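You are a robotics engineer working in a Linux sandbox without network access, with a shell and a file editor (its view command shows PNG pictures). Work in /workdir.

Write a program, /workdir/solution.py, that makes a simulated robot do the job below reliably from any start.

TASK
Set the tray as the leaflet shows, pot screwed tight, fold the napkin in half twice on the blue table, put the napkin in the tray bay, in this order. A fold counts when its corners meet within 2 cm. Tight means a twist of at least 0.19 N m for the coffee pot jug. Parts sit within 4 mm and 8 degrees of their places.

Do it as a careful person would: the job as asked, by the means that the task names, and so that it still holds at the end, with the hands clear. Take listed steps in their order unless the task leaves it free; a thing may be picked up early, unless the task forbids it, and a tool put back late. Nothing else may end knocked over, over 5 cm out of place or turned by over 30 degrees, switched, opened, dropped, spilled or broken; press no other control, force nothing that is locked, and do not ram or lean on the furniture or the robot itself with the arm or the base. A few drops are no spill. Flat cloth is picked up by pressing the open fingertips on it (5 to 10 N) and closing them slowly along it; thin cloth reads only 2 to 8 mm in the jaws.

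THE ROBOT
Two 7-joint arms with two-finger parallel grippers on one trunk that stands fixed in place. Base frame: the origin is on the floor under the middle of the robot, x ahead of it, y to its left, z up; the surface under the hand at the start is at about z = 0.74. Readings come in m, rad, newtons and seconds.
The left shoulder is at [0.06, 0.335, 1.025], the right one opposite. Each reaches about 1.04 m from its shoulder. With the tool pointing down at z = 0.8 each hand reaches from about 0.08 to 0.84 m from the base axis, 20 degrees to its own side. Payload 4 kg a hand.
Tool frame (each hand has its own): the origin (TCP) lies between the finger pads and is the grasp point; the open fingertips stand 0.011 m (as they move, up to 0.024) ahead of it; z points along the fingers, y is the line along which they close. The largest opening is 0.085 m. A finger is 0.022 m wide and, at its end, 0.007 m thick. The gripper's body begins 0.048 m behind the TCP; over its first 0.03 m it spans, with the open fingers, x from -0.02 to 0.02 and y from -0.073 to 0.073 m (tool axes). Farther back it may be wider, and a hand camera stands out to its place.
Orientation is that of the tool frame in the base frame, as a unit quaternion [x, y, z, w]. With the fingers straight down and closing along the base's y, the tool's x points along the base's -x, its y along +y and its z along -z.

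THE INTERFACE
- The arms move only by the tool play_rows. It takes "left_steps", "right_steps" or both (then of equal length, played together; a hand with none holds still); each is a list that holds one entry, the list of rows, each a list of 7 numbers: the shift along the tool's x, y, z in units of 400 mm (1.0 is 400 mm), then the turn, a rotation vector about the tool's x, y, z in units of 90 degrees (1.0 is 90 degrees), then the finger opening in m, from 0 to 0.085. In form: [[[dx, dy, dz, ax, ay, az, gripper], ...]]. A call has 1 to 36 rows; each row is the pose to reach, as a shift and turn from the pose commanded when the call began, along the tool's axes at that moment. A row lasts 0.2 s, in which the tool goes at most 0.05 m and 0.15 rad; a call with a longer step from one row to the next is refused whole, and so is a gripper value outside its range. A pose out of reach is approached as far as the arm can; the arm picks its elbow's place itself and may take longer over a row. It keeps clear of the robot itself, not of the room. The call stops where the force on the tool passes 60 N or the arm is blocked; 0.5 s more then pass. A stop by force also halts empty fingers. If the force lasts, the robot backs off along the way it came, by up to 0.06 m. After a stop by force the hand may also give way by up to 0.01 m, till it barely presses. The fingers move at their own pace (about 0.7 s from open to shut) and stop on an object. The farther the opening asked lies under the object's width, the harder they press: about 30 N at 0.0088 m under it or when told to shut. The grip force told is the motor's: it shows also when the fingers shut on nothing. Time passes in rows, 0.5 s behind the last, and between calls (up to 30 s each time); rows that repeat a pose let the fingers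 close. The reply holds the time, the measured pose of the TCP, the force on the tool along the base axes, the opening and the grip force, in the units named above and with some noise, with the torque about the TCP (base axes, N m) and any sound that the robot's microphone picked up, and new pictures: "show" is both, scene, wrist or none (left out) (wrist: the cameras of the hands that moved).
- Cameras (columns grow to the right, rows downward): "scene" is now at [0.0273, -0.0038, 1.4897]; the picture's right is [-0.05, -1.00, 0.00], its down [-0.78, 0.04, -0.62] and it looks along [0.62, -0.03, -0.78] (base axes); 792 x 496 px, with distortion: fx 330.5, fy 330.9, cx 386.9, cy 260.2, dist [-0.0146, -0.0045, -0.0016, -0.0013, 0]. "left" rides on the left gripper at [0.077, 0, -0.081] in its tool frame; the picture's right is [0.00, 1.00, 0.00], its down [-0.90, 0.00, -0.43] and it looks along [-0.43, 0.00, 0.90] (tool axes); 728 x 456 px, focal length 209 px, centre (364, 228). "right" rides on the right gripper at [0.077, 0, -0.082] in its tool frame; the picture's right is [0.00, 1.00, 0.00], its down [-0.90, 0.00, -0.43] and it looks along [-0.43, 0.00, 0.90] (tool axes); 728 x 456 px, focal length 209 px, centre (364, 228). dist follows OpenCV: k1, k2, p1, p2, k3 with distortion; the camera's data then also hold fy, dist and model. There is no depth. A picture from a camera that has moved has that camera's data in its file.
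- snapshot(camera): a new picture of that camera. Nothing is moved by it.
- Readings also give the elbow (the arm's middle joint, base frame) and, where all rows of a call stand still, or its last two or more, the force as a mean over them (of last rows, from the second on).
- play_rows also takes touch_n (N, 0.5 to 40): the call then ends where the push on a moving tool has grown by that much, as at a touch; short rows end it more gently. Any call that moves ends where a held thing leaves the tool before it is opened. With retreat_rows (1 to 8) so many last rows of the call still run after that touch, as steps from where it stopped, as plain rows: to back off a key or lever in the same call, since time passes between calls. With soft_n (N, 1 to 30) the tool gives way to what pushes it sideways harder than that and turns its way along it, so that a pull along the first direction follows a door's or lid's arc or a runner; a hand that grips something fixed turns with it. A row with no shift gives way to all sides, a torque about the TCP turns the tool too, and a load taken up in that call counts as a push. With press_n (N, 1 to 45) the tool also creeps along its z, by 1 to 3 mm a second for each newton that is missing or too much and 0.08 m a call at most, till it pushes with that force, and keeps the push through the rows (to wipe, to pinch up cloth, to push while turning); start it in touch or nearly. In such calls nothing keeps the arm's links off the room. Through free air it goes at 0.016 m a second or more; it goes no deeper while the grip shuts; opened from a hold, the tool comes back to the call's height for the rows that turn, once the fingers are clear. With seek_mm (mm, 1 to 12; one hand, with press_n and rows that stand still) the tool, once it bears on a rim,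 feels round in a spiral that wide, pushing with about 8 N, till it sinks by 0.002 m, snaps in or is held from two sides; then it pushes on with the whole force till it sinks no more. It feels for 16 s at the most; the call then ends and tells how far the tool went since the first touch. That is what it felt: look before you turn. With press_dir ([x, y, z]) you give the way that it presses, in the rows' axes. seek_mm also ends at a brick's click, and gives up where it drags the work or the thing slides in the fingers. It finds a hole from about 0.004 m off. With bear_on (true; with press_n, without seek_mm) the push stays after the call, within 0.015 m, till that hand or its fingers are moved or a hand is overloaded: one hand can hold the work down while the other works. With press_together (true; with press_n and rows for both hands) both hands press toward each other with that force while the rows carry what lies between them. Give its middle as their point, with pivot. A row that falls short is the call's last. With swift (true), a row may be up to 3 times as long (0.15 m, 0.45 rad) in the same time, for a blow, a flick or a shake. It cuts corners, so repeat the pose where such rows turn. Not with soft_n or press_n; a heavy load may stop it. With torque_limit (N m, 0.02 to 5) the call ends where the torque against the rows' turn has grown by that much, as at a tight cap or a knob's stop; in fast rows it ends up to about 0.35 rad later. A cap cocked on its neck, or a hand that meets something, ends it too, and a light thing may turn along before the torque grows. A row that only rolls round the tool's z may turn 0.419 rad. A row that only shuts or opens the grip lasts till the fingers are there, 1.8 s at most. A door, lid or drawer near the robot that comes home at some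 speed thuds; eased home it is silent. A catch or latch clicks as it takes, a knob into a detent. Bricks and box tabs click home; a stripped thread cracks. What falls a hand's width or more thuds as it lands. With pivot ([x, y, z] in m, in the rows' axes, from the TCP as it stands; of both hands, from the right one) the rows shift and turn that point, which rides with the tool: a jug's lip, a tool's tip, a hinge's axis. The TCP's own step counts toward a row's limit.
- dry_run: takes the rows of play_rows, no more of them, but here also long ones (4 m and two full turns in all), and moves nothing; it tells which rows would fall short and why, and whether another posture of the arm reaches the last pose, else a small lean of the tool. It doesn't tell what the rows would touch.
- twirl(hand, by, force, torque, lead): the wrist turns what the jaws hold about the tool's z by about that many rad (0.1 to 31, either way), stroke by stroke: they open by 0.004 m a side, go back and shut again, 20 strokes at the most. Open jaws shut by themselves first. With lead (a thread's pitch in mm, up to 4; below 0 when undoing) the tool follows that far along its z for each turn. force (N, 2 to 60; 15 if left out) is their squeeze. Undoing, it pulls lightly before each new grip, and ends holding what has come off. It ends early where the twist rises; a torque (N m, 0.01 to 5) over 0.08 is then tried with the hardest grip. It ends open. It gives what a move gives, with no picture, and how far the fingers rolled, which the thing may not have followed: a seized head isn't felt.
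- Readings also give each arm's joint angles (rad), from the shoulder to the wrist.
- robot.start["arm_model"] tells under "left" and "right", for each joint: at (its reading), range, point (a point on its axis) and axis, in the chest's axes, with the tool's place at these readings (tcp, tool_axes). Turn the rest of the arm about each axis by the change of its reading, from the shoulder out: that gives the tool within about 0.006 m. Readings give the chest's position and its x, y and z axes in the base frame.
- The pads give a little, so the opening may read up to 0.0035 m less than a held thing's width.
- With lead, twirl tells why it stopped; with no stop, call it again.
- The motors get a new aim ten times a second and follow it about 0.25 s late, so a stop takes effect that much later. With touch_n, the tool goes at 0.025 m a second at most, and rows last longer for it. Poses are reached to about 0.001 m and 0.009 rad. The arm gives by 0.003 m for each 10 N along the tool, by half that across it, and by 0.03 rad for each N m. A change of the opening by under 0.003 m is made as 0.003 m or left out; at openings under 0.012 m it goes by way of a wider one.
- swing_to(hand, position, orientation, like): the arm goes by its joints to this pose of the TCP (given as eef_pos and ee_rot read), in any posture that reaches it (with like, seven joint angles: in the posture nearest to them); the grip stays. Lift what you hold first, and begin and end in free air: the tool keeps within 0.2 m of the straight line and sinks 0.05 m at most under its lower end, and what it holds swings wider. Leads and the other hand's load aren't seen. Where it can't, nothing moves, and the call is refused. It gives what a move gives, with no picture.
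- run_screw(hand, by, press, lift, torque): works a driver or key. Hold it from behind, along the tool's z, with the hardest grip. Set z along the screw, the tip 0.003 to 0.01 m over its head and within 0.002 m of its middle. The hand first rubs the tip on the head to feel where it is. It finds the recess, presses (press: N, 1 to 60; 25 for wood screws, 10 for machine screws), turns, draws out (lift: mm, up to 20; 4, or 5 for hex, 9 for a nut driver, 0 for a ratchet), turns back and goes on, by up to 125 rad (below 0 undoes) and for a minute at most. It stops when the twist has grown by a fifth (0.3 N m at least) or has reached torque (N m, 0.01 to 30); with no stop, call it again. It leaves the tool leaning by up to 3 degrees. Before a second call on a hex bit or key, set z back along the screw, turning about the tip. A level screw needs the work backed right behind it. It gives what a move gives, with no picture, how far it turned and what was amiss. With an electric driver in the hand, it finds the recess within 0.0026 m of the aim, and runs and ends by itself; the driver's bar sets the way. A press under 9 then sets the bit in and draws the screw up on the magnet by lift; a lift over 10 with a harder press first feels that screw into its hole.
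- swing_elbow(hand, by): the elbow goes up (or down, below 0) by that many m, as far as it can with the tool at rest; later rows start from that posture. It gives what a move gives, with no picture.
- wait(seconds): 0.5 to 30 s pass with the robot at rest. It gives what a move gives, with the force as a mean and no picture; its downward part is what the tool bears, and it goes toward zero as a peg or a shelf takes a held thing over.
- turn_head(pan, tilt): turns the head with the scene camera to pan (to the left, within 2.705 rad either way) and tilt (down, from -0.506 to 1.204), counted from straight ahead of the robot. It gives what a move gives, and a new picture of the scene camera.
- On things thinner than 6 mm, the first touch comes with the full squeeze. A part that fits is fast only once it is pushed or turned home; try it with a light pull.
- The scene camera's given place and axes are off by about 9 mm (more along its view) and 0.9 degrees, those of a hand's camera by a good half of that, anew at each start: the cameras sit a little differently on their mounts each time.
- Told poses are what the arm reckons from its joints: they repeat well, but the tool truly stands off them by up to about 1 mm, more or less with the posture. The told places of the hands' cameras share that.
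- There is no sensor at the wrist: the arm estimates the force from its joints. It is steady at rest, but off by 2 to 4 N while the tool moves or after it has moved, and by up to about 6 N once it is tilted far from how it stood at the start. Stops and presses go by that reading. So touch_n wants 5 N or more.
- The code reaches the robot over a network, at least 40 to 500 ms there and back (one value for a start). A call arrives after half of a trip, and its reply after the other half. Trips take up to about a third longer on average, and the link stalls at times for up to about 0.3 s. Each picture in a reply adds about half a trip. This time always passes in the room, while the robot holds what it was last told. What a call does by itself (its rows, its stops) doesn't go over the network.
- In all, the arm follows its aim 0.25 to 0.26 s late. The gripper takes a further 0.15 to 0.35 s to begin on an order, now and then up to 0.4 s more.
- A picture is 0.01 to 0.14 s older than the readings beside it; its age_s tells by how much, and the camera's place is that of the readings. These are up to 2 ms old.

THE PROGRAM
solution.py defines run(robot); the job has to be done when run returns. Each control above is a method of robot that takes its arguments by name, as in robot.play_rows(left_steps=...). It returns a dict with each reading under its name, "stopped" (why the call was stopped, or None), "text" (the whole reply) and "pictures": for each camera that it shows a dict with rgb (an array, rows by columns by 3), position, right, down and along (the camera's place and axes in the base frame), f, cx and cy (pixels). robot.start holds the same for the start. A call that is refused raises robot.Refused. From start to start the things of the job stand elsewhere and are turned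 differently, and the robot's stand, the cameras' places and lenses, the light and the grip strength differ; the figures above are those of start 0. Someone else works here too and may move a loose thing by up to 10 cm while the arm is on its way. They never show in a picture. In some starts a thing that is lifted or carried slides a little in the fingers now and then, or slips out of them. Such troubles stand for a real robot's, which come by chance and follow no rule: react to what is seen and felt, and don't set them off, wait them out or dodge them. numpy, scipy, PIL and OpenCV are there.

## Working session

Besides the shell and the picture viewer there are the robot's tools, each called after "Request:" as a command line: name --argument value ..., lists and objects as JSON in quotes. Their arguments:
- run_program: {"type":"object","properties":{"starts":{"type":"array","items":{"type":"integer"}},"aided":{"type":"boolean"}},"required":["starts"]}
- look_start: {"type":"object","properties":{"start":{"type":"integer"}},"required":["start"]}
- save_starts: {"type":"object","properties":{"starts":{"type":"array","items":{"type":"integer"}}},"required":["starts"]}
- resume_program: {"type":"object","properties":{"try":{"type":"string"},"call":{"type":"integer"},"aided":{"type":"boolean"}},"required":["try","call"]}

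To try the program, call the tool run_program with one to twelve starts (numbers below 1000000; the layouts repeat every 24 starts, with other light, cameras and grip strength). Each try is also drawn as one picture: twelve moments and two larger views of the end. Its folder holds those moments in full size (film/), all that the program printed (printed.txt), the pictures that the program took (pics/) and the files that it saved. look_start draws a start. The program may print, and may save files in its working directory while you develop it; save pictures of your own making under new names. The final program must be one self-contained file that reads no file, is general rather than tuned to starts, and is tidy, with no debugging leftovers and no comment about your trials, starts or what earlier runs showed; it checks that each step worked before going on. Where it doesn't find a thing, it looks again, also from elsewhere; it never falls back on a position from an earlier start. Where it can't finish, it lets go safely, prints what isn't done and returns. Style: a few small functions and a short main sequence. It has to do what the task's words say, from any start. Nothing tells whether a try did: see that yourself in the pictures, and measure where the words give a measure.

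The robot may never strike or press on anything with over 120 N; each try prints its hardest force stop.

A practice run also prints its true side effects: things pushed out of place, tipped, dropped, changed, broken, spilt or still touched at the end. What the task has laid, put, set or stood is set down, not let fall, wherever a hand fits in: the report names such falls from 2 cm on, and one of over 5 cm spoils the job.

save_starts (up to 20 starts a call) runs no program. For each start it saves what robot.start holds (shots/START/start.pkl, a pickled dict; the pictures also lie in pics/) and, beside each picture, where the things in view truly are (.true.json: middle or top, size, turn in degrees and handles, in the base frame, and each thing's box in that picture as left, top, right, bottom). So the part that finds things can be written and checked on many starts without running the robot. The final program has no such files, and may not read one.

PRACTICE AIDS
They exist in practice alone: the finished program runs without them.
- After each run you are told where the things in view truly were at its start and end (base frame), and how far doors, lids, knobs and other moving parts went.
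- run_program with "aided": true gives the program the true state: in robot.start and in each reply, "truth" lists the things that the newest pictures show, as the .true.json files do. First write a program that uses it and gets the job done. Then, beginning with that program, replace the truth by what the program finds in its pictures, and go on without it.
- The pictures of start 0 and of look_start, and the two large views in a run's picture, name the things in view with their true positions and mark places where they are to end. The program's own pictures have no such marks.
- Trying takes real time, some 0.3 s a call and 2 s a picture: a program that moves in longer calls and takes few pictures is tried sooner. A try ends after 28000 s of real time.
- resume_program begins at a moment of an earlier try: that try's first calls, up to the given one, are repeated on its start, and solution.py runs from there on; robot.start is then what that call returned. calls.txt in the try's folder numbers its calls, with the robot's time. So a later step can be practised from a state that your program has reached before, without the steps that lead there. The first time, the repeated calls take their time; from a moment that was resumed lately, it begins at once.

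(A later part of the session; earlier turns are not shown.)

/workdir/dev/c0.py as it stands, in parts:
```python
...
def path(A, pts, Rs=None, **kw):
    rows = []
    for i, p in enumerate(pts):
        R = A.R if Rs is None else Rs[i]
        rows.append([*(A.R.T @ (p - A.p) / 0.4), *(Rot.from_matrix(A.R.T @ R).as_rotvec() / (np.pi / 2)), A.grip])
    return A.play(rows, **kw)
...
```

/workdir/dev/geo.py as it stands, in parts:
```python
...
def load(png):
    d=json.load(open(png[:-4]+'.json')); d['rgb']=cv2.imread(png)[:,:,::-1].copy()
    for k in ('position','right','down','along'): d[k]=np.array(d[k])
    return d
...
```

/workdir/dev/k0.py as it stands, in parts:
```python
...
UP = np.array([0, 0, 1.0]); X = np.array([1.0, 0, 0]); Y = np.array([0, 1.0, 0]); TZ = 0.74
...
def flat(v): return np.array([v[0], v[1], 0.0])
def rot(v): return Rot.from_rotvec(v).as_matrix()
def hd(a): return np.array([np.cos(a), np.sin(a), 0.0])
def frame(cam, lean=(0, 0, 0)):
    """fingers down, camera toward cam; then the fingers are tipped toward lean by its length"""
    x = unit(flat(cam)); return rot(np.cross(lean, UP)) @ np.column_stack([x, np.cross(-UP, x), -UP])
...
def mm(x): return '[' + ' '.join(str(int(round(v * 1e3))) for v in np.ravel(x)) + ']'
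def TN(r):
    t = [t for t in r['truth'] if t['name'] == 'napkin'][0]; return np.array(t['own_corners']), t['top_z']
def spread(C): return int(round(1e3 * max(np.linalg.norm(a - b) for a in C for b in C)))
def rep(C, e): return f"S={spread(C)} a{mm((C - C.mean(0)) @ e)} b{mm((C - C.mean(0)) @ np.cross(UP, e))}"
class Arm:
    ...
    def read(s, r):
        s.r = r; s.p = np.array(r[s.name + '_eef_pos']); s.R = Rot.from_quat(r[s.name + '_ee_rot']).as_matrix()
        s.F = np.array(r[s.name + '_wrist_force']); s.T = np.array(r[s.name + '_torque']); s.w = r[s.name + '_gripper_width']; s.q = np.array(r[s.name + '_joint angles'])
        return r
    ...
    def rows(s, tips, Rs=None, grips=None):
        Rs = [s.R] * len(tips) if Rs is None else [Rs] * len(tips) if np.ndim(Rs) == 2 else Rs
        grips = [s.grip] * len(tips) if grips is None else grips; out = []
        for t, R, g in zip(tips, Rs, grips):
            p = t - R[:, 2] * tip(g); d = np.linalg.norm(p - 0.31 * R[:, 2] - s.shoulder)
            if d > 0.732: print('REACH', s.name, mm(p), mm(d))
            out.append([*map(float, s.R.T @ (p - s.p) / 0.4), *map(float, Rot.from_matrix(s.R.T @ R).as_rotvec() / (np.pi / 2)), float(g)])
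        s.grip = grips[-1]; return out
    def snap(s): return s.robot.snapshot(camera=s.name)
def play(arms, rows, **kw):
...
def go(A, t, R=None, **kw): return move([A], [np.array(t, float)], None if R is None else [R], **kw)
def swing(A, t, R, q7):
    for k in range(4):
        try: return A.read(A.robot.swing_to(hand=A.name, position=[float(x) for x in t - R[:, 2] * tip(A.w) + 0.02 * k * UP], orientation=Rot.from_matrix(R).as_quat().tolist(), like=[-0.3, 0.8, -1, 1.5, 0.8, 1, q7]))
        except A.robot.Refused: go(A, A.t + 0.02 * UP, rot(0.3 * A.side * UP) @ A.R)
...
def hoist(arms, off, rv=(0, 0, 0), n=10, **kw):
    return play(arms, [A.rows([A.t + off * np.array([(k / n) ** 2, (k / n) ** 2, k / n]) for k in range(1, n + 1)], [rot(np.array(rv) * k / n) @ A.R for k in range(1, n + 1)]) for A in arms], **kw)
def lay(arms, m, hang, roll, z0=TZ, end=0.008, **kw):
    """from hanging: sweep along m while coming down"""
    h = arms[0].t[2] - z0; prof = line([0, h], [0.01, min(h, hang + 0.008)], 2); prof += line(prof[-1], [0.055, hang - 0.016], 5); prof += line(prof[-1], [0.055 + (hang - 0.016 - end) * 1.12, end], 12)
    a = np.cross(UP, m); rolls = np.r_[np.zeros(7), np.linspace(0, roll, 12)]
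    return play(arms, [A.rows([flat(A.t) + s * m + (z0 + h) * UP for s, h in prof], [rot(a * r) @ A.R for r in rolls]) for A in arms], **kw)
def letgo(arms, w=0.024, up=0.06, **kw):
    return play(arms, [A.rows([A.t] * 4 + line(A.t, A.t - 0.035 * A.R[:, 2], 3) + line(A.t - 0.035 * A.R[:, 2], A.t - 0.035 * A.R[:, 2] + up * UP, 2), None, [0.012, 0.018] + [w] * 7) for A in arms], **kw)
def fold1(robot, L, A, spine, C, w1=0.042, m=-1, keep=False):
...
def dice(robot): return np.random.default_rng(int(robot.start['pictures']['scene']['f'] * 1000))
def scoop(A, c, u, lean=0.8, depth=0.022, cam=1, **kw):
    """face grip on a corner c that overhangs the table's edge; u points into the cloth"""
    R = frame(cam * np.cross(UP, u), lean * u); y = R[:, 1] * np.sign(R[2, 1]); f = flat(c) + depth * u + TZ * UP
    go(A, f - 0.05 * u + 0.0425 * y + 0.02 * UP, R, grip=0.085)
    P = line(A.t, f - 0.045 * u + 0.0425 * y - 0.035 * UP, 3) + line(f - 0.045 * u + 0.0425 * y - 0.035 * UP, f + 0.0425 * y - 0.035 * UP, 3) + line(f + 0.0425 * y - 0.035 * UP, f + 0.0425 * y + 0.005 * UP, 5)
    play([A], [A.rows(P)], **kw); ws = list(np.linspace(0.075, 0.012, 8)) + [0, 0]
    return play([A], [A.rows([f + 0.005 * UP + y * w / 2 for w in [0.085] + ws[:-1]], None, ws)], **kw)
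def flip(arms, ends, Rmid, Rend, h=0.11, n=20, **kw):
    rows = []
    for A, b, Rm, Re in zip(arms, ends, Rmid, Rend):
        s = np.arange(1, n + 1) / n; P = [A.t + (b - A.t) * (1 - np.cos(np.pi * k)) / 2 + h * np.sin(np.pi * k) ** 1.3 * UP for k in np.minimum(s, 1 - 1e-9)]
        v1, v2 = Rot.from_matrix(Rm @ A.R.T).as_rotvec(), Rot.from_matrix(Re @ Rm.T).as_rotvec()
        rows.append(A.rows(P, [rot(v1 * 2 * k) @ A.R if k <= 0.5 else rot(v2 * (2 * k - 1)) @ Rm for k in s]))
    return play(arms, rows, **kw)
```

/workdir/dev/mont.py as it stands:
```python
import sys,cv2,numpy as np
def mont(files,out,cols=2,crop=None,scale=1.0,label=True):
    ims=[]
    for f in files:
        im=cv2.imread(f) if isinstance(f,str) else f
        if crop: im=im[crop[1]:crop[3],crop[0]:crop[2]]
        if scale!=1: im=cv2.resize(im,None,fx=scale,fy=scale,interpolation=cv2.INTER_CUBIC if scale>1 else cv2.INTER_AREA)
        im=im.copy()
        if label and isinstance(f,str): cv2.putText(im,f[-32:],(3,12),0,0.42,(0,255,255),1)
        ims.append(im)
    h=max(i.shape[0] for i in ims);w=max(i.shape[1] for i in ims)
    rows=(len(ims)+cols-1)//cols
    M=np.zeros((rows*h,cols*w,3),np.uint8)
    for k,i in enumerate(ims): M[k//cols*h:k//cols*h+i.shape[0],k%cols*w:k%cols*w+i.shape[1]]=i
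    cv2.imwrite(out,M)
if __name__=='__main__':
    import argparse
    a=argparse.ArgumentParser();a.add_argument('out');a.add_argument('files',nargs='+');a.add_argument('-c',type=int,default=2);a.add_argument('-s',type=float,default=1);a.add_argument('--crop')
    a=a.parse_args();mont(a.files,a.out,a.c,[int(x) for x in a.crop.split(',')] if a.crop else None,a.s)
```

View /workdir/v/a.png

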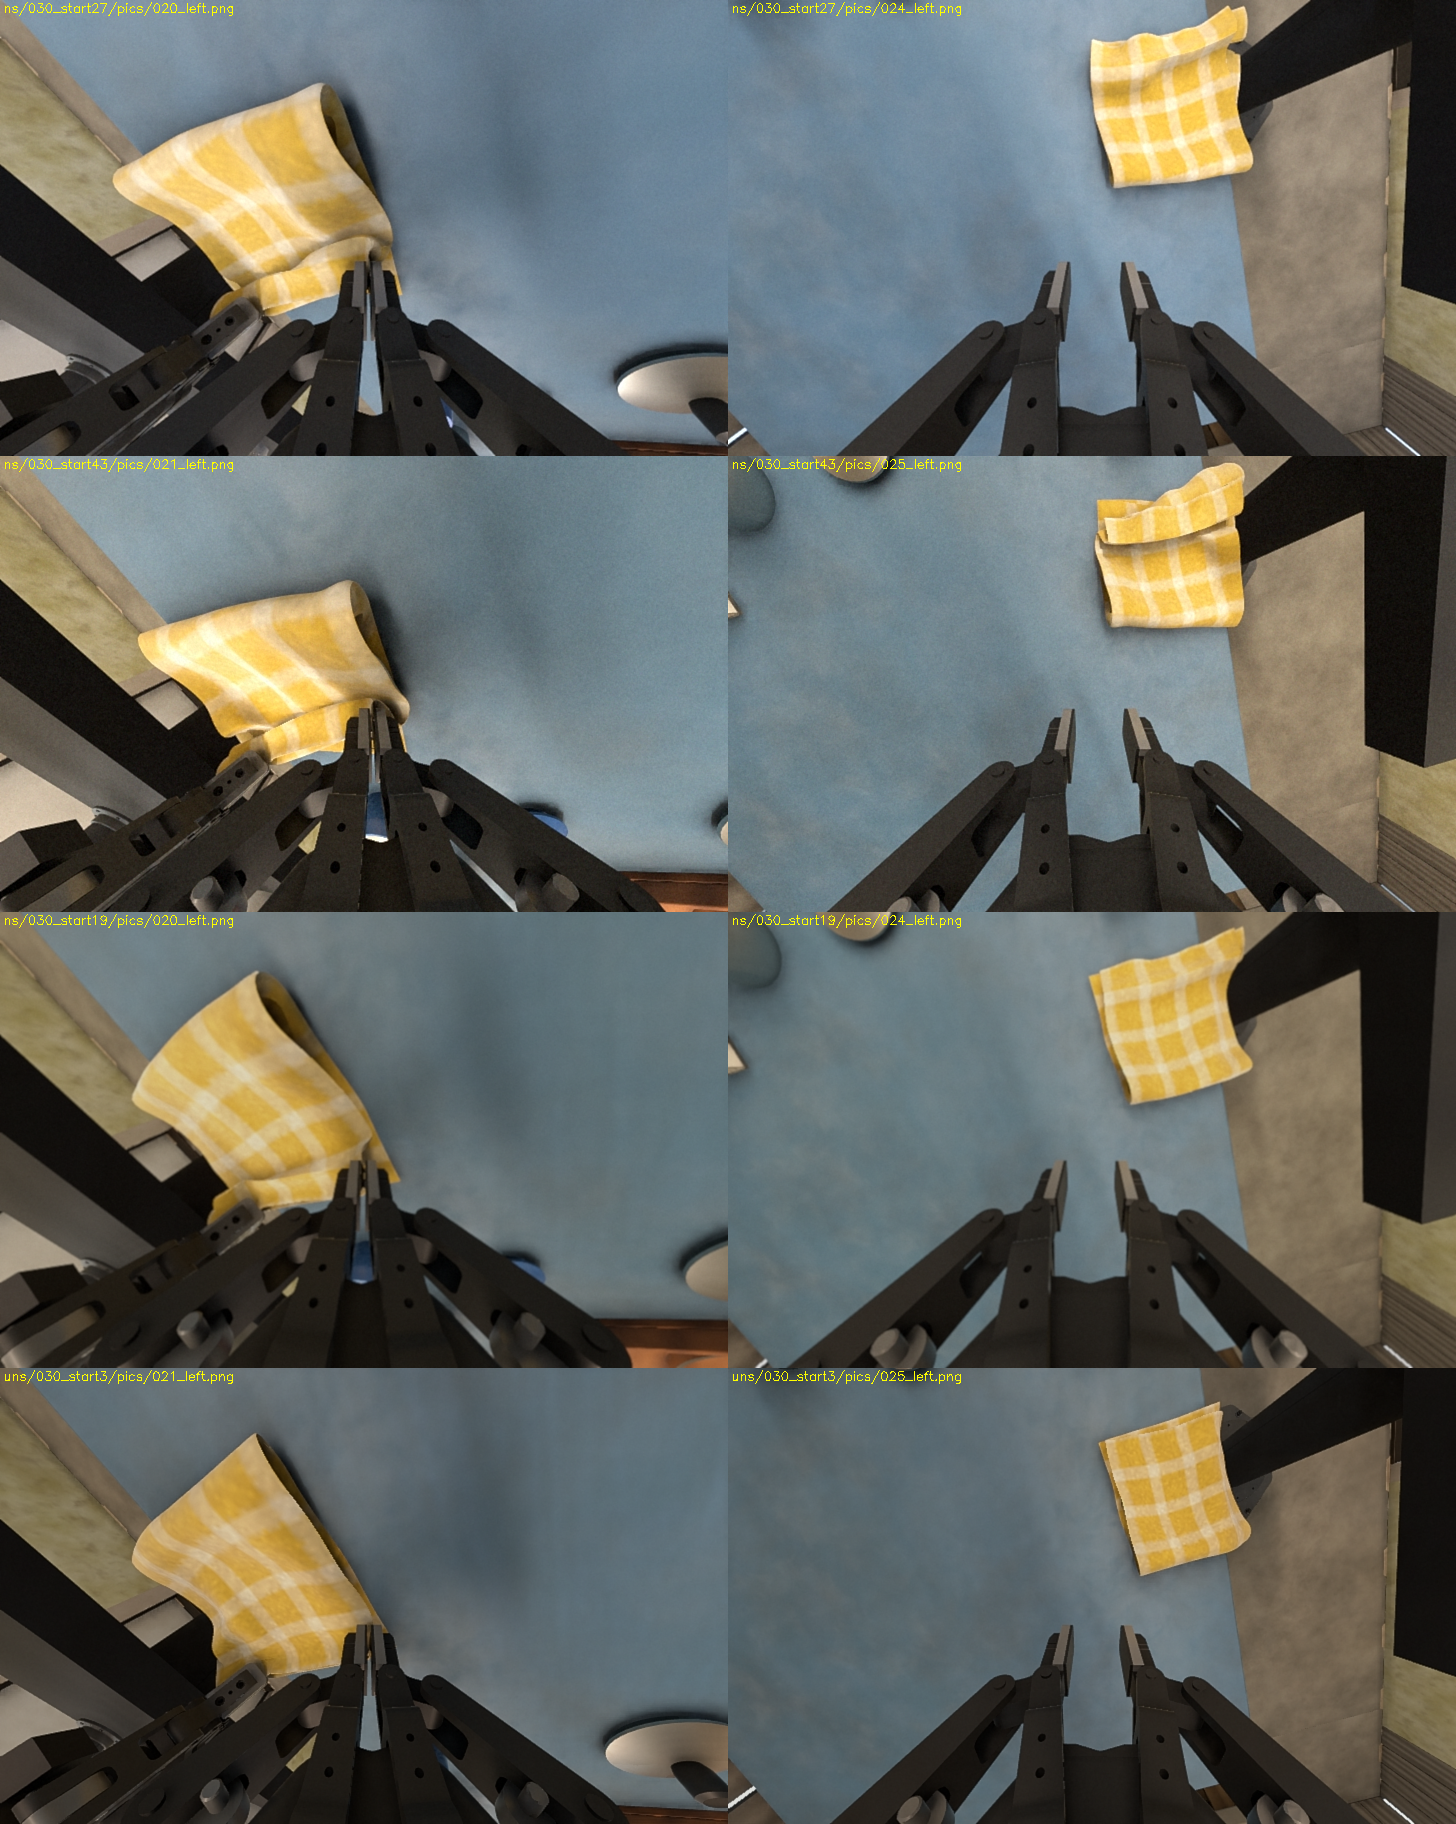

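```bash
cd /workdir; python3 dev/mont.py v/a.png runs/030_start27/pics/0{17,19,20}_right.png runs/030_start27/pics/020_scene.png runs/030_start19/pics/020_right.png runs/030_start27/film/09_68s.png -c 2 -s 1
```

```text
(no output)
```

View /workdir/v/a.png

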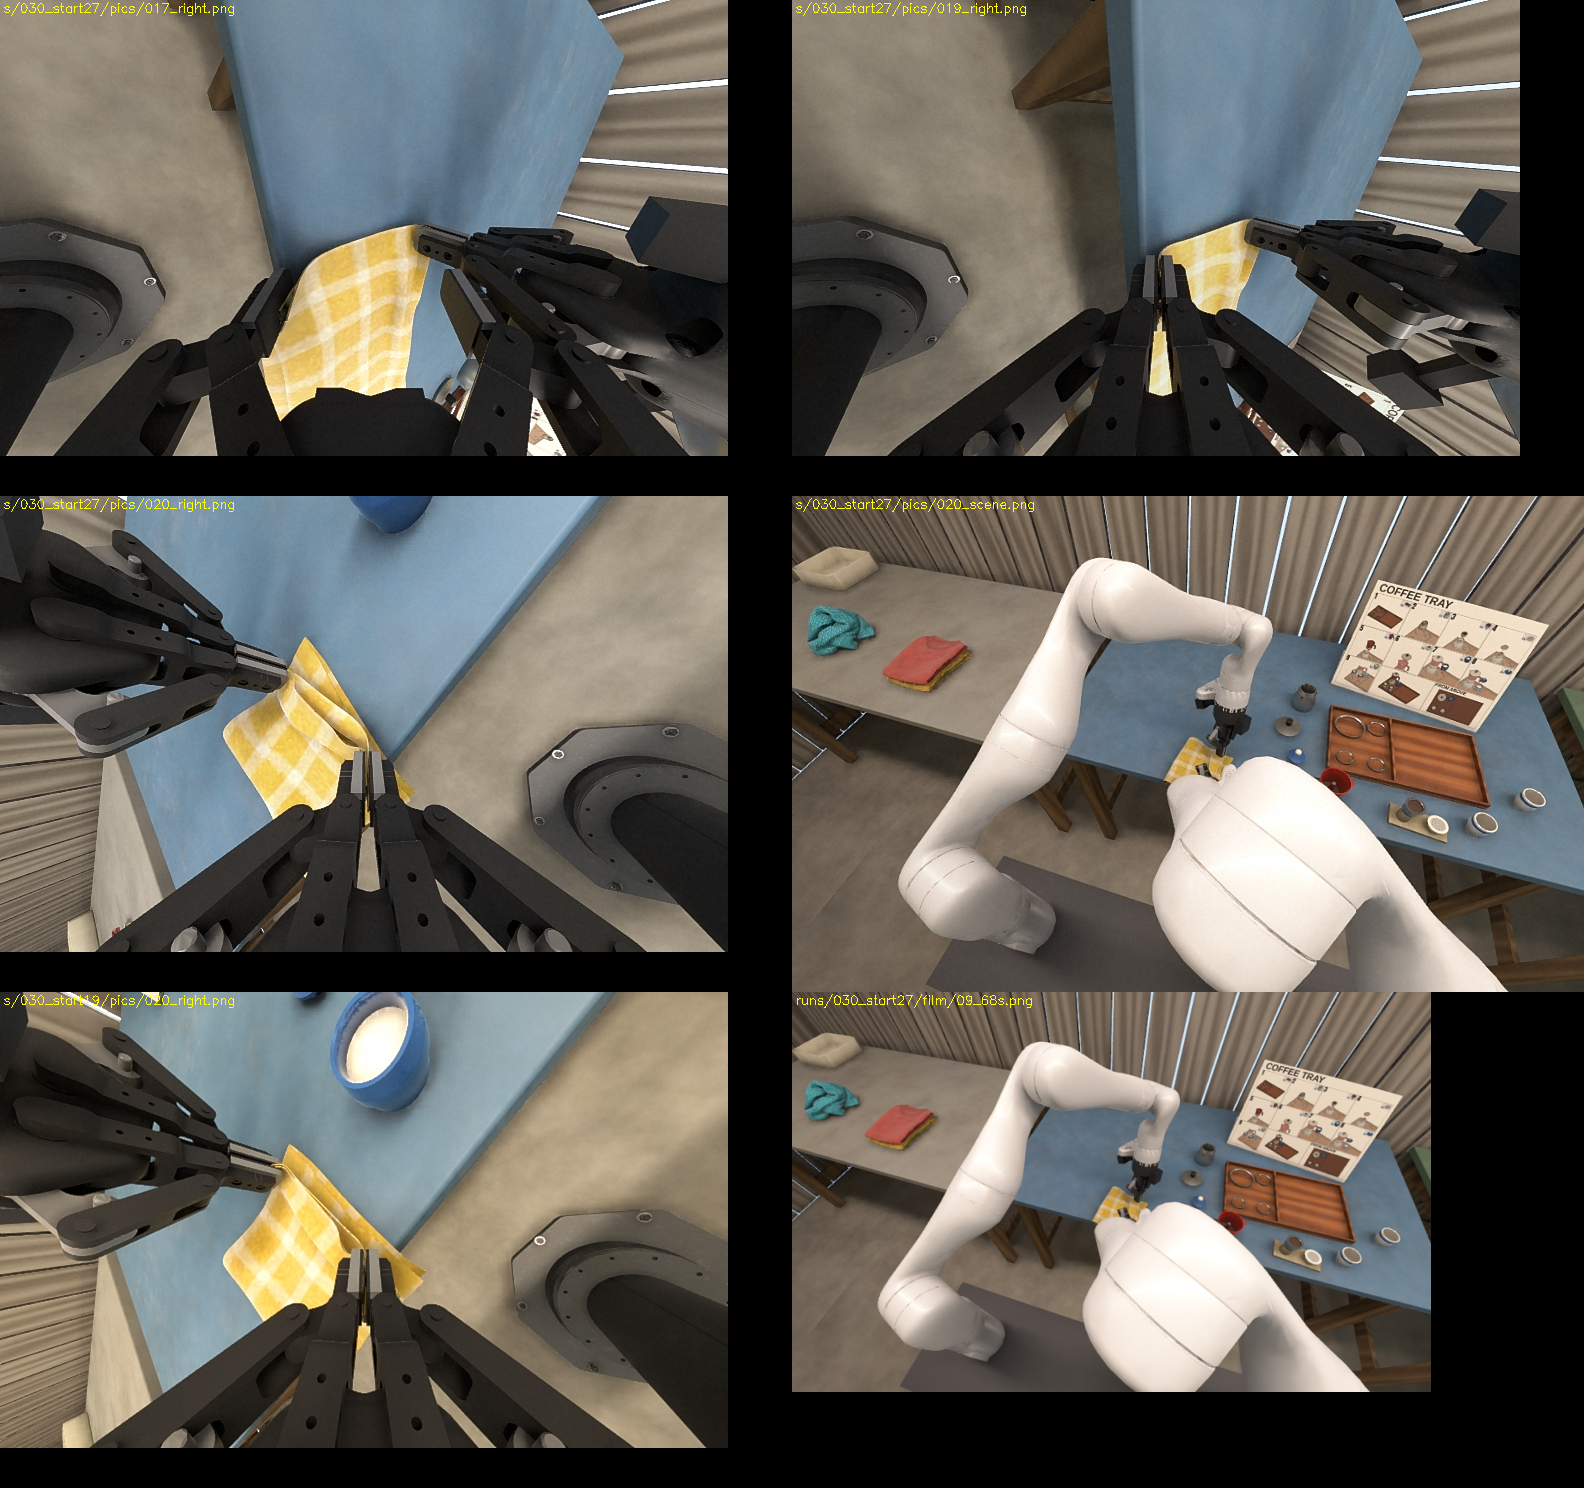

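```bash
cd /workdir
python3 - <<'E'
import pickle,pprint
s=pickle.load(open('/workdir/shots/3/start.pkl','rb'))
print([k for k in s]); pprint.pprint(s['arm_model'],width=200,compact=True)
E
```

```text
['stopped', 'text', 'time', 'left_eef_pos', 'left_ee_rot', 'left_wrist_force', 'left_torque', 'left_gripper_width', 'left_grip_force', 'left_joint angles', 'left_elbow', 'right_eef_pos', 'right_ee_rot', 'right_wrist_force', 'right_torque', 'right_gripper_width', 'right_grip_force', 'right_joint angles', 'right_elbow', 'chest position', 'chest axes', 'head pan, tilt', 'pictures', 'arm_model']
{'left': {'at': [0.34435, 0.41347, -0.35587, 1.34059, 0.14172, 1.41127, 2.44835],
          'axis': [[0.0, 0.0, -1.0], [0.3376, 0.9413, 0.0], [0.3781, -0.1356, 0.9158], [0.6168, 0.7746, -0.14], [0.7584, -0.6324, -0.1577], [0.6404, 0.7681, -0.0005], [0.0005, -0.0011, -1.0]],
          'point': [[0.06, 0.33, -0.1284], [0.0618, 0.3351, 0.0], [0.1435, 0.3125, 0.1927], [0.2191, 0.279, 0.3862], [0.3733, 0.1423, 0.3542], [0.4535, 0.0752, 0.3375], [0.4535, 0.0748, 0.1701]],
          'range': [[-3.05433, 3.05433], [-2.19911, 2.19911], [-3.05433, 3.05433], [0.03491, 2.53073], [-3.05433, 3.05433], [-2.04204, 2.04204], [-3.05433, 3.05433]],
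          'slides': [False, False, False, False, False, False, False],
          'tcp': [0.4536, 0.0747, 0.028],
          'tool_axes': [[-1.0, 0.0018, -0.0006], [0.0018, 1.0, -0.0011], [0.0005, -0.0011, -1.0]]},
 'right': {'at': [0.40963, 0.41958, 0.99065, 1.56067, -0.36076, 1.35385, -2.51921],
           'axis': [[0.0, 0.0, 1.0], [-0.3983, 0.9172, 0.0], [-0.3736, -0.1622, -0.9133], [0.4823, 0.807, -0.3407], [-0.7961, 0.5661, 0.214], [0.5803, 0.8144, 0.0045], [-0.0037, -0.0029, 1.0]],
           'point': [[0.06, -0.33, -0.1284], [0.0621, -0.3349, 0.0], [0.1433, -0.3066, 0.1921], [0.225, -0.2674, 0.3821], [0.394, -0.3802, 0.3353], [0.4784, -0.44, 0.3127], [0.4791, -0.4394, 0.1452]],
           'range': [[-3.05433, 3.05433], [-2.19911, 2.19911], [-3.05433, 3.05433], [0.03491, 2.53073], [-3.05433, 3.05433], [-2.04204, 2.04204], [-3.05433, 3.05433]],
           'slides': [False, False, False, False, False, False, False],
           'tcp': [0.4796, -0.439, 0.0032],
           'tool_axes': [[-1.0, -0.0032, -0.0037], [-0.0033, 1.0, 0.0028], [0.0037, 0.0029, -1.0]]}}
```

```bash
cd /workdir; cat > dev/kin.py <<'E'
import numpy as np, pickle
from scipy.spatial.transform import Rotation as Rot
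class Kin:
    def __init__(s, start, name):
        m = start['arm_model'][name]; s.m = {k: np.array(v) for k, v in m.items()}; s.o = np.array(start['chest position']); s.A = np.array(start['chest axes']).T
        s.lo, s.hi = s.m['range'].T
    def fk(s, q):
        R, t = s.A.copy(), s.o.copy(); ax, pt = [], []
        Rs = Rot.from_rotvec(s.m['axis'] * (q - s.m['at'])[:, None]).as_matrix()
        for a, p, Q in zip(s.m['axis'], s.m['point'], Rs):
            ax.append(R @ a); pt.append(R @ p + t); t = t + R @ (p - Q @ p); R = R @ Q
        p = R @ s.m['tcp'] + t; ax, pt = np.array(ax), np.array(pt)
        return p, R @ s.m['tool_axes'].T, np.vstack([np.cross(ax, p - pt).T, 0.3 * ax.T]), pt
    def ik(s, p, R, q, n=40, pull=None, k=0.0):
        q = np.array(q, float)
        for i in range(n):
            p0, R0, J, _ = s.fk(q); e = np.r_[p - p0, 0.3 * Rot.from_matrix(R @ R0.T).as_rotvec()]
            Ji = J.T @ np.linalg.inv(J @ J.T + 1e-4 * np.eye(6)); dq = Ji @ e
            if pull is not None and i < n - 8: dq += k * (np.eye(7) - Ji @ J) @ (pull - q)
            q += dq / max(1, abs(dq).max() / 0.4)
            if pull is None and np.linalg.norm(e) < 1e-4: break
        return q, np.linalg.norm(e)
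    def family(s, p, R, q):
        q, e = s.ik(p, R, q); out = [q]
        for sg in (1, -1):
            x = q.copy(); v0 = None
            for i in range(14):
                v = np.linalg.svd(s.fk(x)[2])[2][-1]; v *= np.sign(v @ v0) if v0 is not None else sg * np.sign(v[2]); v0 = v
                x, _ = s.ik(p, R, x + 0.35 * v); out = out + [x] if sg > 0 else [x] + out
        return out
E
cat > /tmp/t.py <<'E'
import sys; sys.path.insert(0,'/workdir'); sys.path.insert(0,'/workdir/dev')
from kin import *; from k0 import frame,X,Y,UP,rot,tip,hd
st=pickle.load(open('/workdir/shots/3/start.pkl','rb')); K=Kin(st,'right')
np.set_printoptions(precision=2,suppress=True,linewidth=200)
p,R,_,pt=K.fk(np.array([1.19,1.35,-0.59,0.71,1.31,1.3,-0.25])); print(p+R[:,2]*.024,R, pt[3])
p,R,_,pt=K.fk(np.array([1.6,0.89,0.59,1.97,0.82,0.22,-3.06])); print(p+R[:,2]*.024,R, pt[3])
# min-norm flip
q=np.array([1.19,1.35,-0.59,0.71,1.31,1.3,-0.25]); R0=frame(Y,.65*X)
for s in np.linspace(0,1,11):
    R=rot(-np.pi*s*R0[:,2]*-1)@R0; t=np.array([.412,.339-.28*s,.75+.12*np.sin(np.pi*s)]); q,e=K.ik(t-.024*R[:,2],R,q); print(round(s,1),q,R[:,0],K.fk(q)[3][3])
for x in K.family(t-.024*R[:,2],R,q): print(x,K.fk(x)[3][3])
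E
python3 /tmp/t.py
```

```text
[0.41 0.34 0.75] [[ 0.01  0.79  0.61]
 [ 1.   -0.   -0.01]
 [-0.01  0.61 -0.79]] [0.22 0.05 1.12]
[0.41 0.06 0.75] [[ 0.42 -0.68  0.6 ]
 [-0.85 -0.53  0.  ]
 [ 0.32 -0.51 -0.8 ]] [ 0.06 -0.    1.29]
0.0 [ 1.18  1.34 -0.6   0.73  1.31  1.29 -0.25] [0. 1. 0.] [0.22 0.04 1.13]
0.1 [ 1.13  1.21 -0.59  0.91  1.29  1.28 -0.62] [0.25 0.95 0.19] [0.23 0.02 1.18]
0.2 [ 1.09  1.1  -0.59  1.06  1.26  1.27 -0.97] [0.47 0.81 0.36] [ 0.24 -0.    1.22]
0.3 [ 1.06  1.01 -0.58  1.18  1.23  1.25 -1.3 ] [0.64 0.59 0.49] [ 0.24 -0.03  1.25]
0.4 [ 1.03  0.93 -0.56  1.3   1.2   1.22 -1.64] [0.76 0.31 0.58] [ 0.24 -0.05  1.28]
0.5 [ 1.01  0.86 -0.53  1.41  1.19  1.17 -1.99] [0.8  0.   0.61] [ 0.23 -0.07  1.3 ]
0.6 [ 0.99  0.81 -0.49  1.52  1.19  1.1  -2.35] [ 0.76 -0.31  0.58] [ 0.23 -0.08  1.32]
0.7 [ 1.    0.78 -0.43  1.64  1.21  1.01 -2.74] [ 0.64 -0.59  0.49] [ 0.22 -0.09  1.33]
0.8 [ 1.01  0.77 -0.36  1.76  1.27  0.92 -3.16] [ 0.47 -0.81  0.36] [ 0.22 -0.09  1.33]
0.9 [ 1.04  0.79 -0.28  1.86  1.37  0.82 -3.62] [ 0.25 -0.95  0.19] [ 0.22 -0.08  1.32]
1.0 [ 1.07  0.84 -0.19  1.96  1.52  0.74 -4.13] [ 0. -1.  0.] [ 0.22 -0.06  1.31]
[ 0.93  2.31 -2.65  1.96  3.59  2.49 -2.48] [ 0.26 -0.09  0.74]
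[ 0.82  2.26 -2.49  1.95  3.39  2.52 -2.68] [ 0.29 -0.1   0.76]
[ 0.73  2.21 -2.35  1.95  3.17  2.53 -2.88] [ 0.32 -0.11  0.78]
[ 0.66  2.14 -2.21  1.94  2.95  2.51 -3.09] [ 0.35 -0.12  0.8 ]
[ 0.59  2.06 -2.07  1.94  2.73  2.47 -3.29] [ 0.38 -0.13  0.83]
[ 0.53  1.96 -1.93  1.94  2.52  2.39 -3.49] [ 0.4  -0.14  0.87]
[ 0.49  1.84 -1.78  1.94  2.33  2.27 -3.66] [ 0.43 -0.15  0.92]
[ 0.46  1.69 -1.62  1.94  2.16  2.11 -3.8 ] [ 0.44 -0.15  0.98]
[ 0.46  1.53 -1.46  1.94  2.03  1.92 -3.92] [ 0.44 -0.15  1.05]
[ 0.49  1.37 -1.28  1.94  1.91  1.72 -4.  ] [ 0.43 -0.15  1.12]
[ 0.55  1.21 -1.09  1.94  1.82  1.51 -4.06] [ 0.4  -0.13  1.18]
[ 0.64  1.08 -0.88  1.94  1.74  1.3  -4.1 ] [ 0.36 -0.12  1.23]
[ 0.76  0.97 -0.67  1.95  1.66  1.1  -4.12] [ 0.31 -0.1   1.27]
[ 0.9   0.89 -0.43  1.95  1.59  0.91 -4.13] [ 0.27 -0.08  1.29]
[ 1.07  0.84 -0.19  1.96  1.52  0.74 -4.13] [ 0.22 -0.06  1.31]
[ 1.23  0.82  0.05  1.97  1.43  0.57 -4.1 ] [ 0.17 -0.04  1.31]
[ 1.39  0.84  0.27  1.97  1.31  0.42 -4.04] [ 0.12 -0.02  1.31]
[ 1.51  0.86  0.46  1.98  1.14  0.3  -3.91] [ 0.08 -0.01  1.3 ]
[ 1.59  0.9   0.58  1.98  0.92  0.22 -3.72] [0.06 0.   1.29]
[ 1.64  0.92  0.66  1.98  0.68  0.17 -3.5 ] [0.04 0.01 1.28]
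[ 1.67  0.94  0.71  1.98  0.43  0.15 -3.26] [0.03 0.01 1.27]
[ 1.7   0.96  0.75  1.99  0.18  0.14 -3.02] [0.02 0.01 1.26]
[ 1.72  0.97  0.79  1.99 -0.07  0.14 -2.78] [0.01 0.02 1.26]
[ 1.74  0.99  0.83  1.99 -0.32  0.14 -2.54] [0.01 0.02 1.25]
[ 1.77  1.01  0.87  1.99 -0.57  0.16 -2.3 ] [-0.    0.02  1.24]
[ 1.8   1.04  0.93  1.99 -0.81  0.19 -2.07] [-0.01  0.03  1.23]
[ 1.84  1.09  1.01  1.99 -1.05  0.26 -1.86] [-0.03  0.03  1.21]
[ 1.9   1.18  1.14  1.99 -1.26  0.39 -1.69] [-0.06  0.04  1.18]
[ 1.95  1.3   1.3   1.99 -1.41  0.57 -1.61] [-0.08  0.05  1.13]
```

```bash
cd /workdir; cat > /tmp/t.py <<'E'
import sys; sys.path.insert(0,'/workdir'); sys.path.insert(0,'/workdir/dev')
from kin import *; from k0 import frame,X,Y,UP,rot,tip,hd
st=pickle.load(open('/workdir/shots/3/start.pkl','rb')); K=Kin(st,'right')
np.set_printoptions(precision=2,suppress=True,linewidth=200)
for xe in (.365,.465):
  for h in (0,.35):
    u=hd(h); R=frame(-np.cross(UP,u),.6*u); t=np.array([xe-.012,.286,.745])
    print(xe,h,'wrist',t-.334*R[:,2])
    for x in K.family(t-.024*R[:,2],R,np.array([1.19,1.35,-0.59,0.71,1.31,1.3,2.9]))[8:20:3]: print('  ',x,K.fk(x)[3][3])
print('second')
for xe in (.365,.465):
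    u=hd(.75); R=frame(np.cross(UP,u),.6*u); t=np.array([xe-.012,.02,.745])
    print(xe,h,'wrist',t-.334*R[:,2])
    for x in K.family(t-.024*R[:,2],R,np.array([.9,.9,-0.43,2,1.6,.9,-1]))[6:24:2]: print('  ',x,K.fk(x)[3][3])
E
python3 /tmp/t.py
```

```text
0.365 0 wrist [0.16 0.29 1.02]
   [ 1.    1.78 -1.94  1.1   2.52  2.    2.89] [0.29 0.01 0.95]
   [ 0.97  1.47 -1.3   1.1   1.89  1.66  2.65] [0.3  0.01 1.07]
   [ 1.14  1.2  -0.62  1.11  1.3   1.24  2.65] [0.23 0.02 1.18]
   [1.43 1.11 0.06 1.12 0.69 0.93 2.88] [0.12 0.04 1.21]
0.365 0.35 wrist [0.18 0.22 1.02]
   [ 0.85  1.8  -1.89  1.39  2.49  1.92  3.1 ] [ 0.34 -0.03  0.93]
   [ 0.83  1.42 -1.28  1.39  1.94  1.49  2.8 ] [ 0.35 -0.03  1.09]
   [ 1.04  1.1  -0.61  1.4   1.47  0.99  2.74] [ 0.25 -0.01  1.22]
   [1.39 0.99 0.05 1.41 0.92 0.6  2.95] [0.13 0.02 1.25]
0.465 0 wrist [0.26 0.29 1.02]
   [ 0.9   1.76 -1.97  0.96  2.58  1.86  3.08] [ 0.33 -0.01  0.95]
   [ 0.87  1.49 -1.31  0.96  1.93  1.56  2.86] [ 0.34 -0.02  1.07]
   [ 1.02  1.25 -0.61  0.97  1.31  1.19  2.85] [0.27 0.01 1.16]
   [1.28 1.16 0.07 0.99 0.66 0.9  3.06] [0.18 0.04 1.19]
0.465 0.35 wrist [0.28 0.22 1.02]
   [ 0.74  1.8  -1.93  1.26  2.53  1.78  3.3 ] [ 0.37 -0.06  0.93]
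   [ 0.71  1.45 -1.29  1.26  1.97  1.39  3.01] [ 0.38 -0.07  1.08]
   [ 0.9   1.15 -0.61  1.27  1.46  0.92  2.95] [ 0.3  -0.03  1.2 ]
   [1.21 1.04 0.03 1.28 0.85 0.56 3.18] [0.19 0.01 1.24]
second
0.365 0.35 wrist [ 0.22 -0.11  1.02]
   [ 0.22  1.98 -1.88  2.42  2.33  2.11  0.12] [ 0.44 -0.26  0.86]
   [ 0.14  1.64 -1.55  2.42  2.22  1.73 -0.18] [ 0.48 -0.28  1.  ]
   [ 0.19  1.28 -1.22  2.42  2.23  1.33 -0.46] [ 0.46 -0.26  1.15]
   [ 0.36  0.99 -0.85  2.42  2.36  0.99 -0.77] [ 0.39 -0.21  1.26]
   [ 0.62  0.81 -0.45  2.43  2.58  0.77 -1.12] [ 0.31 -0.16  1.32]
   [ 0.9   0.75 -0.07  2.44  2.88  0.66 -1.51] [ 0.24 -0.11  1.33]
   [ 1.17  0.76  0.29  2.45  3.22  0.63 -1.92] [ 0.18 -0.06  1.33]
   [ 1.42  0.84  0.64  2.46  3.57  0.7  -2.33] [ 0.11 -0.02  1.3 ]
   [ 1.64  1.01  1.    2.47  3.87  0.88 -2.73] [0.04 0.03 1.25]
0.465 0.35 wrist [ 0.32 -0.11  1.02]
   [-0.03  1.91 -1.84  2.2   2.3   1.78  0.41] [ 0.46 -0.36  0.89]
   [-0.08  1.56 -1.49  2.2   2.2   1.4   0.13] [ 0.48 -0.38  1.04]
   [-0.01  1.21 -1.15  2.2   2.22  1.01 -0.16] [ 0.45 -0.34  1.18]
   [ 0.17  0.96 -0.78  2.21  2.37  0.69 -0.5 ] [ 0.4  -0.28  1.27]
   [ 0.4   0.82 -0.44  2.22  2.65  0.51 -0.92] [ 0.34 -0.22  1.31]
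   [ 0.62  0.77 -0.13  2.22  3.02  0.45 -1.37] [ 0.3  -0.17  1.33]
   [ 0.83  0.76  0.16  2.23  3.4   0.46 -1.83] [ 0.26 -0.12  1.33]
   [ 1.07  0.8   0.49  2.24  3.74  0.56 -2.27] [ 0.21 -0.07  1.31]
   [ 1.31  0.94  0.86  2.25  4.    0.77 -2.65] [ 0.16 -0.    1.27]
```

```bash
cd /workdir; python3 - <<'E'
s=open('dev/k0.py').read()
s=s.replace("like=[-0.3, 0.8, -1, 1.5, 0.8, 1, q7]","like=[-0.3, 0.8, -1, 1.5, 0.8, 1, q7] if np.isscalar(q7) else q7")
s=s[:s.index("def flip(")]
s+='''def flip(arms, ends, Rend, var, n=28, **kw):
    s = np.arange(1, n + 1) / n; rows = []; e = np.sin(np.pi * s).clip(0)
    g, f, r = {0: ((1 - np.cos(np.pi * s)) / 2, 0.11 * e ** 1.3, s), 1: (s, 0.135 * np.arcsin(0.97 * e) / np.arcsin(0.97), s), 2: ((1 - np.cos(np.pi * s)) / 4 + s / 2, 0.125 * e ** 1.2, np.interp(s, [0, 0.3, 0.65], [0, 0.3, 1]))}[var]
    for A, b, Re in zip(arms, ends, Rend):
        P = [A.t + (b - A.t) * g[k] + f[k] * UP - A.side * 0.006 * e[k] * X for k in range(n)]
        axis = A.R[:, 2] * np.sign(A.R[0, 2]); v = Rot.from_matrix(Re @ (rot(np.pi * axis) @ A.R).T).as_rotvec()
        rows.append(A.rows(P, [rot(v * s[k]) @ rot(np.pi * r[k] * axis) @ A.R for k in range(n)]))
    return play(arms, rows, **kw)
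'''
open('dev/k0.py','w').write(s)
E
cat > dev/k7.py <<'E'
def run(robot):
    L, A = Arm(robot, 'left'), Arm(robot, 'right'); arms = [L, A]; var = int(dice(robot).integers(3))
    tray = flat([t for t in robot.start['truth'] if t['name'] == 'coffee tray'][0]['centre']); xe = tray[0] - 0.255
    C, _ = TN(robot.start)
    C, e, n = fold1(robot, L, A, np.array([xe - 0.034 + 0.135, 0.15, 0]), C, m=1, keep=True)
    a, b = flat(C[:2].mean(0)), flat(C[2:].mean(0)); print('VAR', var, 'overhang', mm(xe - C[:, 0]))
    go(L, L.t, frame(-Y, -0.5 * X), turn=0.08); u = hd(0.25)
    swing(A, np.array([xe - 0.04, 0.15, 0.85]), frame(-np.cross(UP, u), 0.6 * u), [0.7, 1.1, -0.9, 1.5, 1.7, 1.1, 2.7])
    scoop(A, b - 0.017 * Y, u, lean=0.6, depth=min(0.021, xe - b[0] - 0.008), cam=-1); print('scoop', mm(A.w * 10), mm(A.t), np.round(A.q, 2))
    off = A.t - b; mid = (a + b)[1]
    ends = [np.array([L.t[0], mid - L.t[1], 0.756]), a + off[0] * X - off[1] * Y + 0.756 * UP]
    D, z = TN(flip(arms, ends, [frame(Y, -0.5 * X), frame(np.cross(UP, hd(-0.25)), 0.6 * hd(-0.25))], var, show='wrist')); print('flipped', mm([L.w * 10, A.w * 10]), rep(D, X), np.round(A.q, 2), np.round(L.q, 2))
    letgo(arms, w=0.024); go(L, [xe + 0.13, 0.1, 0.9], frame([-1, 1, 0], [0, -0.1, 0])); C, z = TN(L.snap()); print(rep(C, X), z, 'overhang', mm(xe - C[:, 0]), mm(C[:, 2]))
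    if spread(C) > 40: return
    go(L, [0.55, 0.4, 0.92])
    u = hd(0.75); c = flat(C.mean(0)); p = c - 0.01 * u + 0.84 * UP; swing(A, p, frame(np.cross(UP, u), 0.6 * u), [0.1, 1.25, -1.2, 2.3, 2.2, 1.2, -0.3])
    scoop(A, c, u, lean=0.6, depth=min(0.027, (xe - c[0] - 0.005) / u[0] - 0.011), cam=1, show='wrist'); print('scoop', mm(A.w * 10), mm(A.t), np.round(A.q, 2))
    D, z = TN(hoist([A], 0.27 * UP + 0.12 * u, 0.18 * np.cross(UP, u), n=14, show='scene')); print('hang', mm(A.w * 10), rep(D, u), mm(D[:, 2]))
    robot.turn_head(pan=-0.45, tilt=0.9); bay = tray - 0.082 * Y; end = bay - 0.08 * u; hang = 0.19; run_ = 0.055 + (hang - 0.03) * 1.12
    go(A, [xe + 0.03, bay[1], 1.0], step=0.03); go(A, end + run_ * u + 0.97 * UP, step=0.02)
    lay([A], -u, hang, 0.0, z0=0.746, end=0.014); letgo([A], w=0.03)
    C, z = TN(go(A, bay - 0.05 * X + 0.92 * UP, frame(X, 0.3 * X), grip=0.085, show='wrist')); print('bay', rep(C, u), z, mm(C.mean(0) - bay))
E
cat dev/k0.py dev/k7.py > solution.py; python3 - <<'E'
import sys; sys.path.insert(0,'/workdir'); import solution as s, numpy as np
for R in (s.frame(-s.Y,-0.5*s.X), s.frame(-s.Y,0.6*s.X)):
    axis=R[:,2]*np.sign(R[0,2]); print(np.round((s.rot(np.pi/2*axis)@R)[:,0],2))
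E
```

```text
[ 0.88  0.   -0.48]
[-0.83 -0.   -0.56]
```

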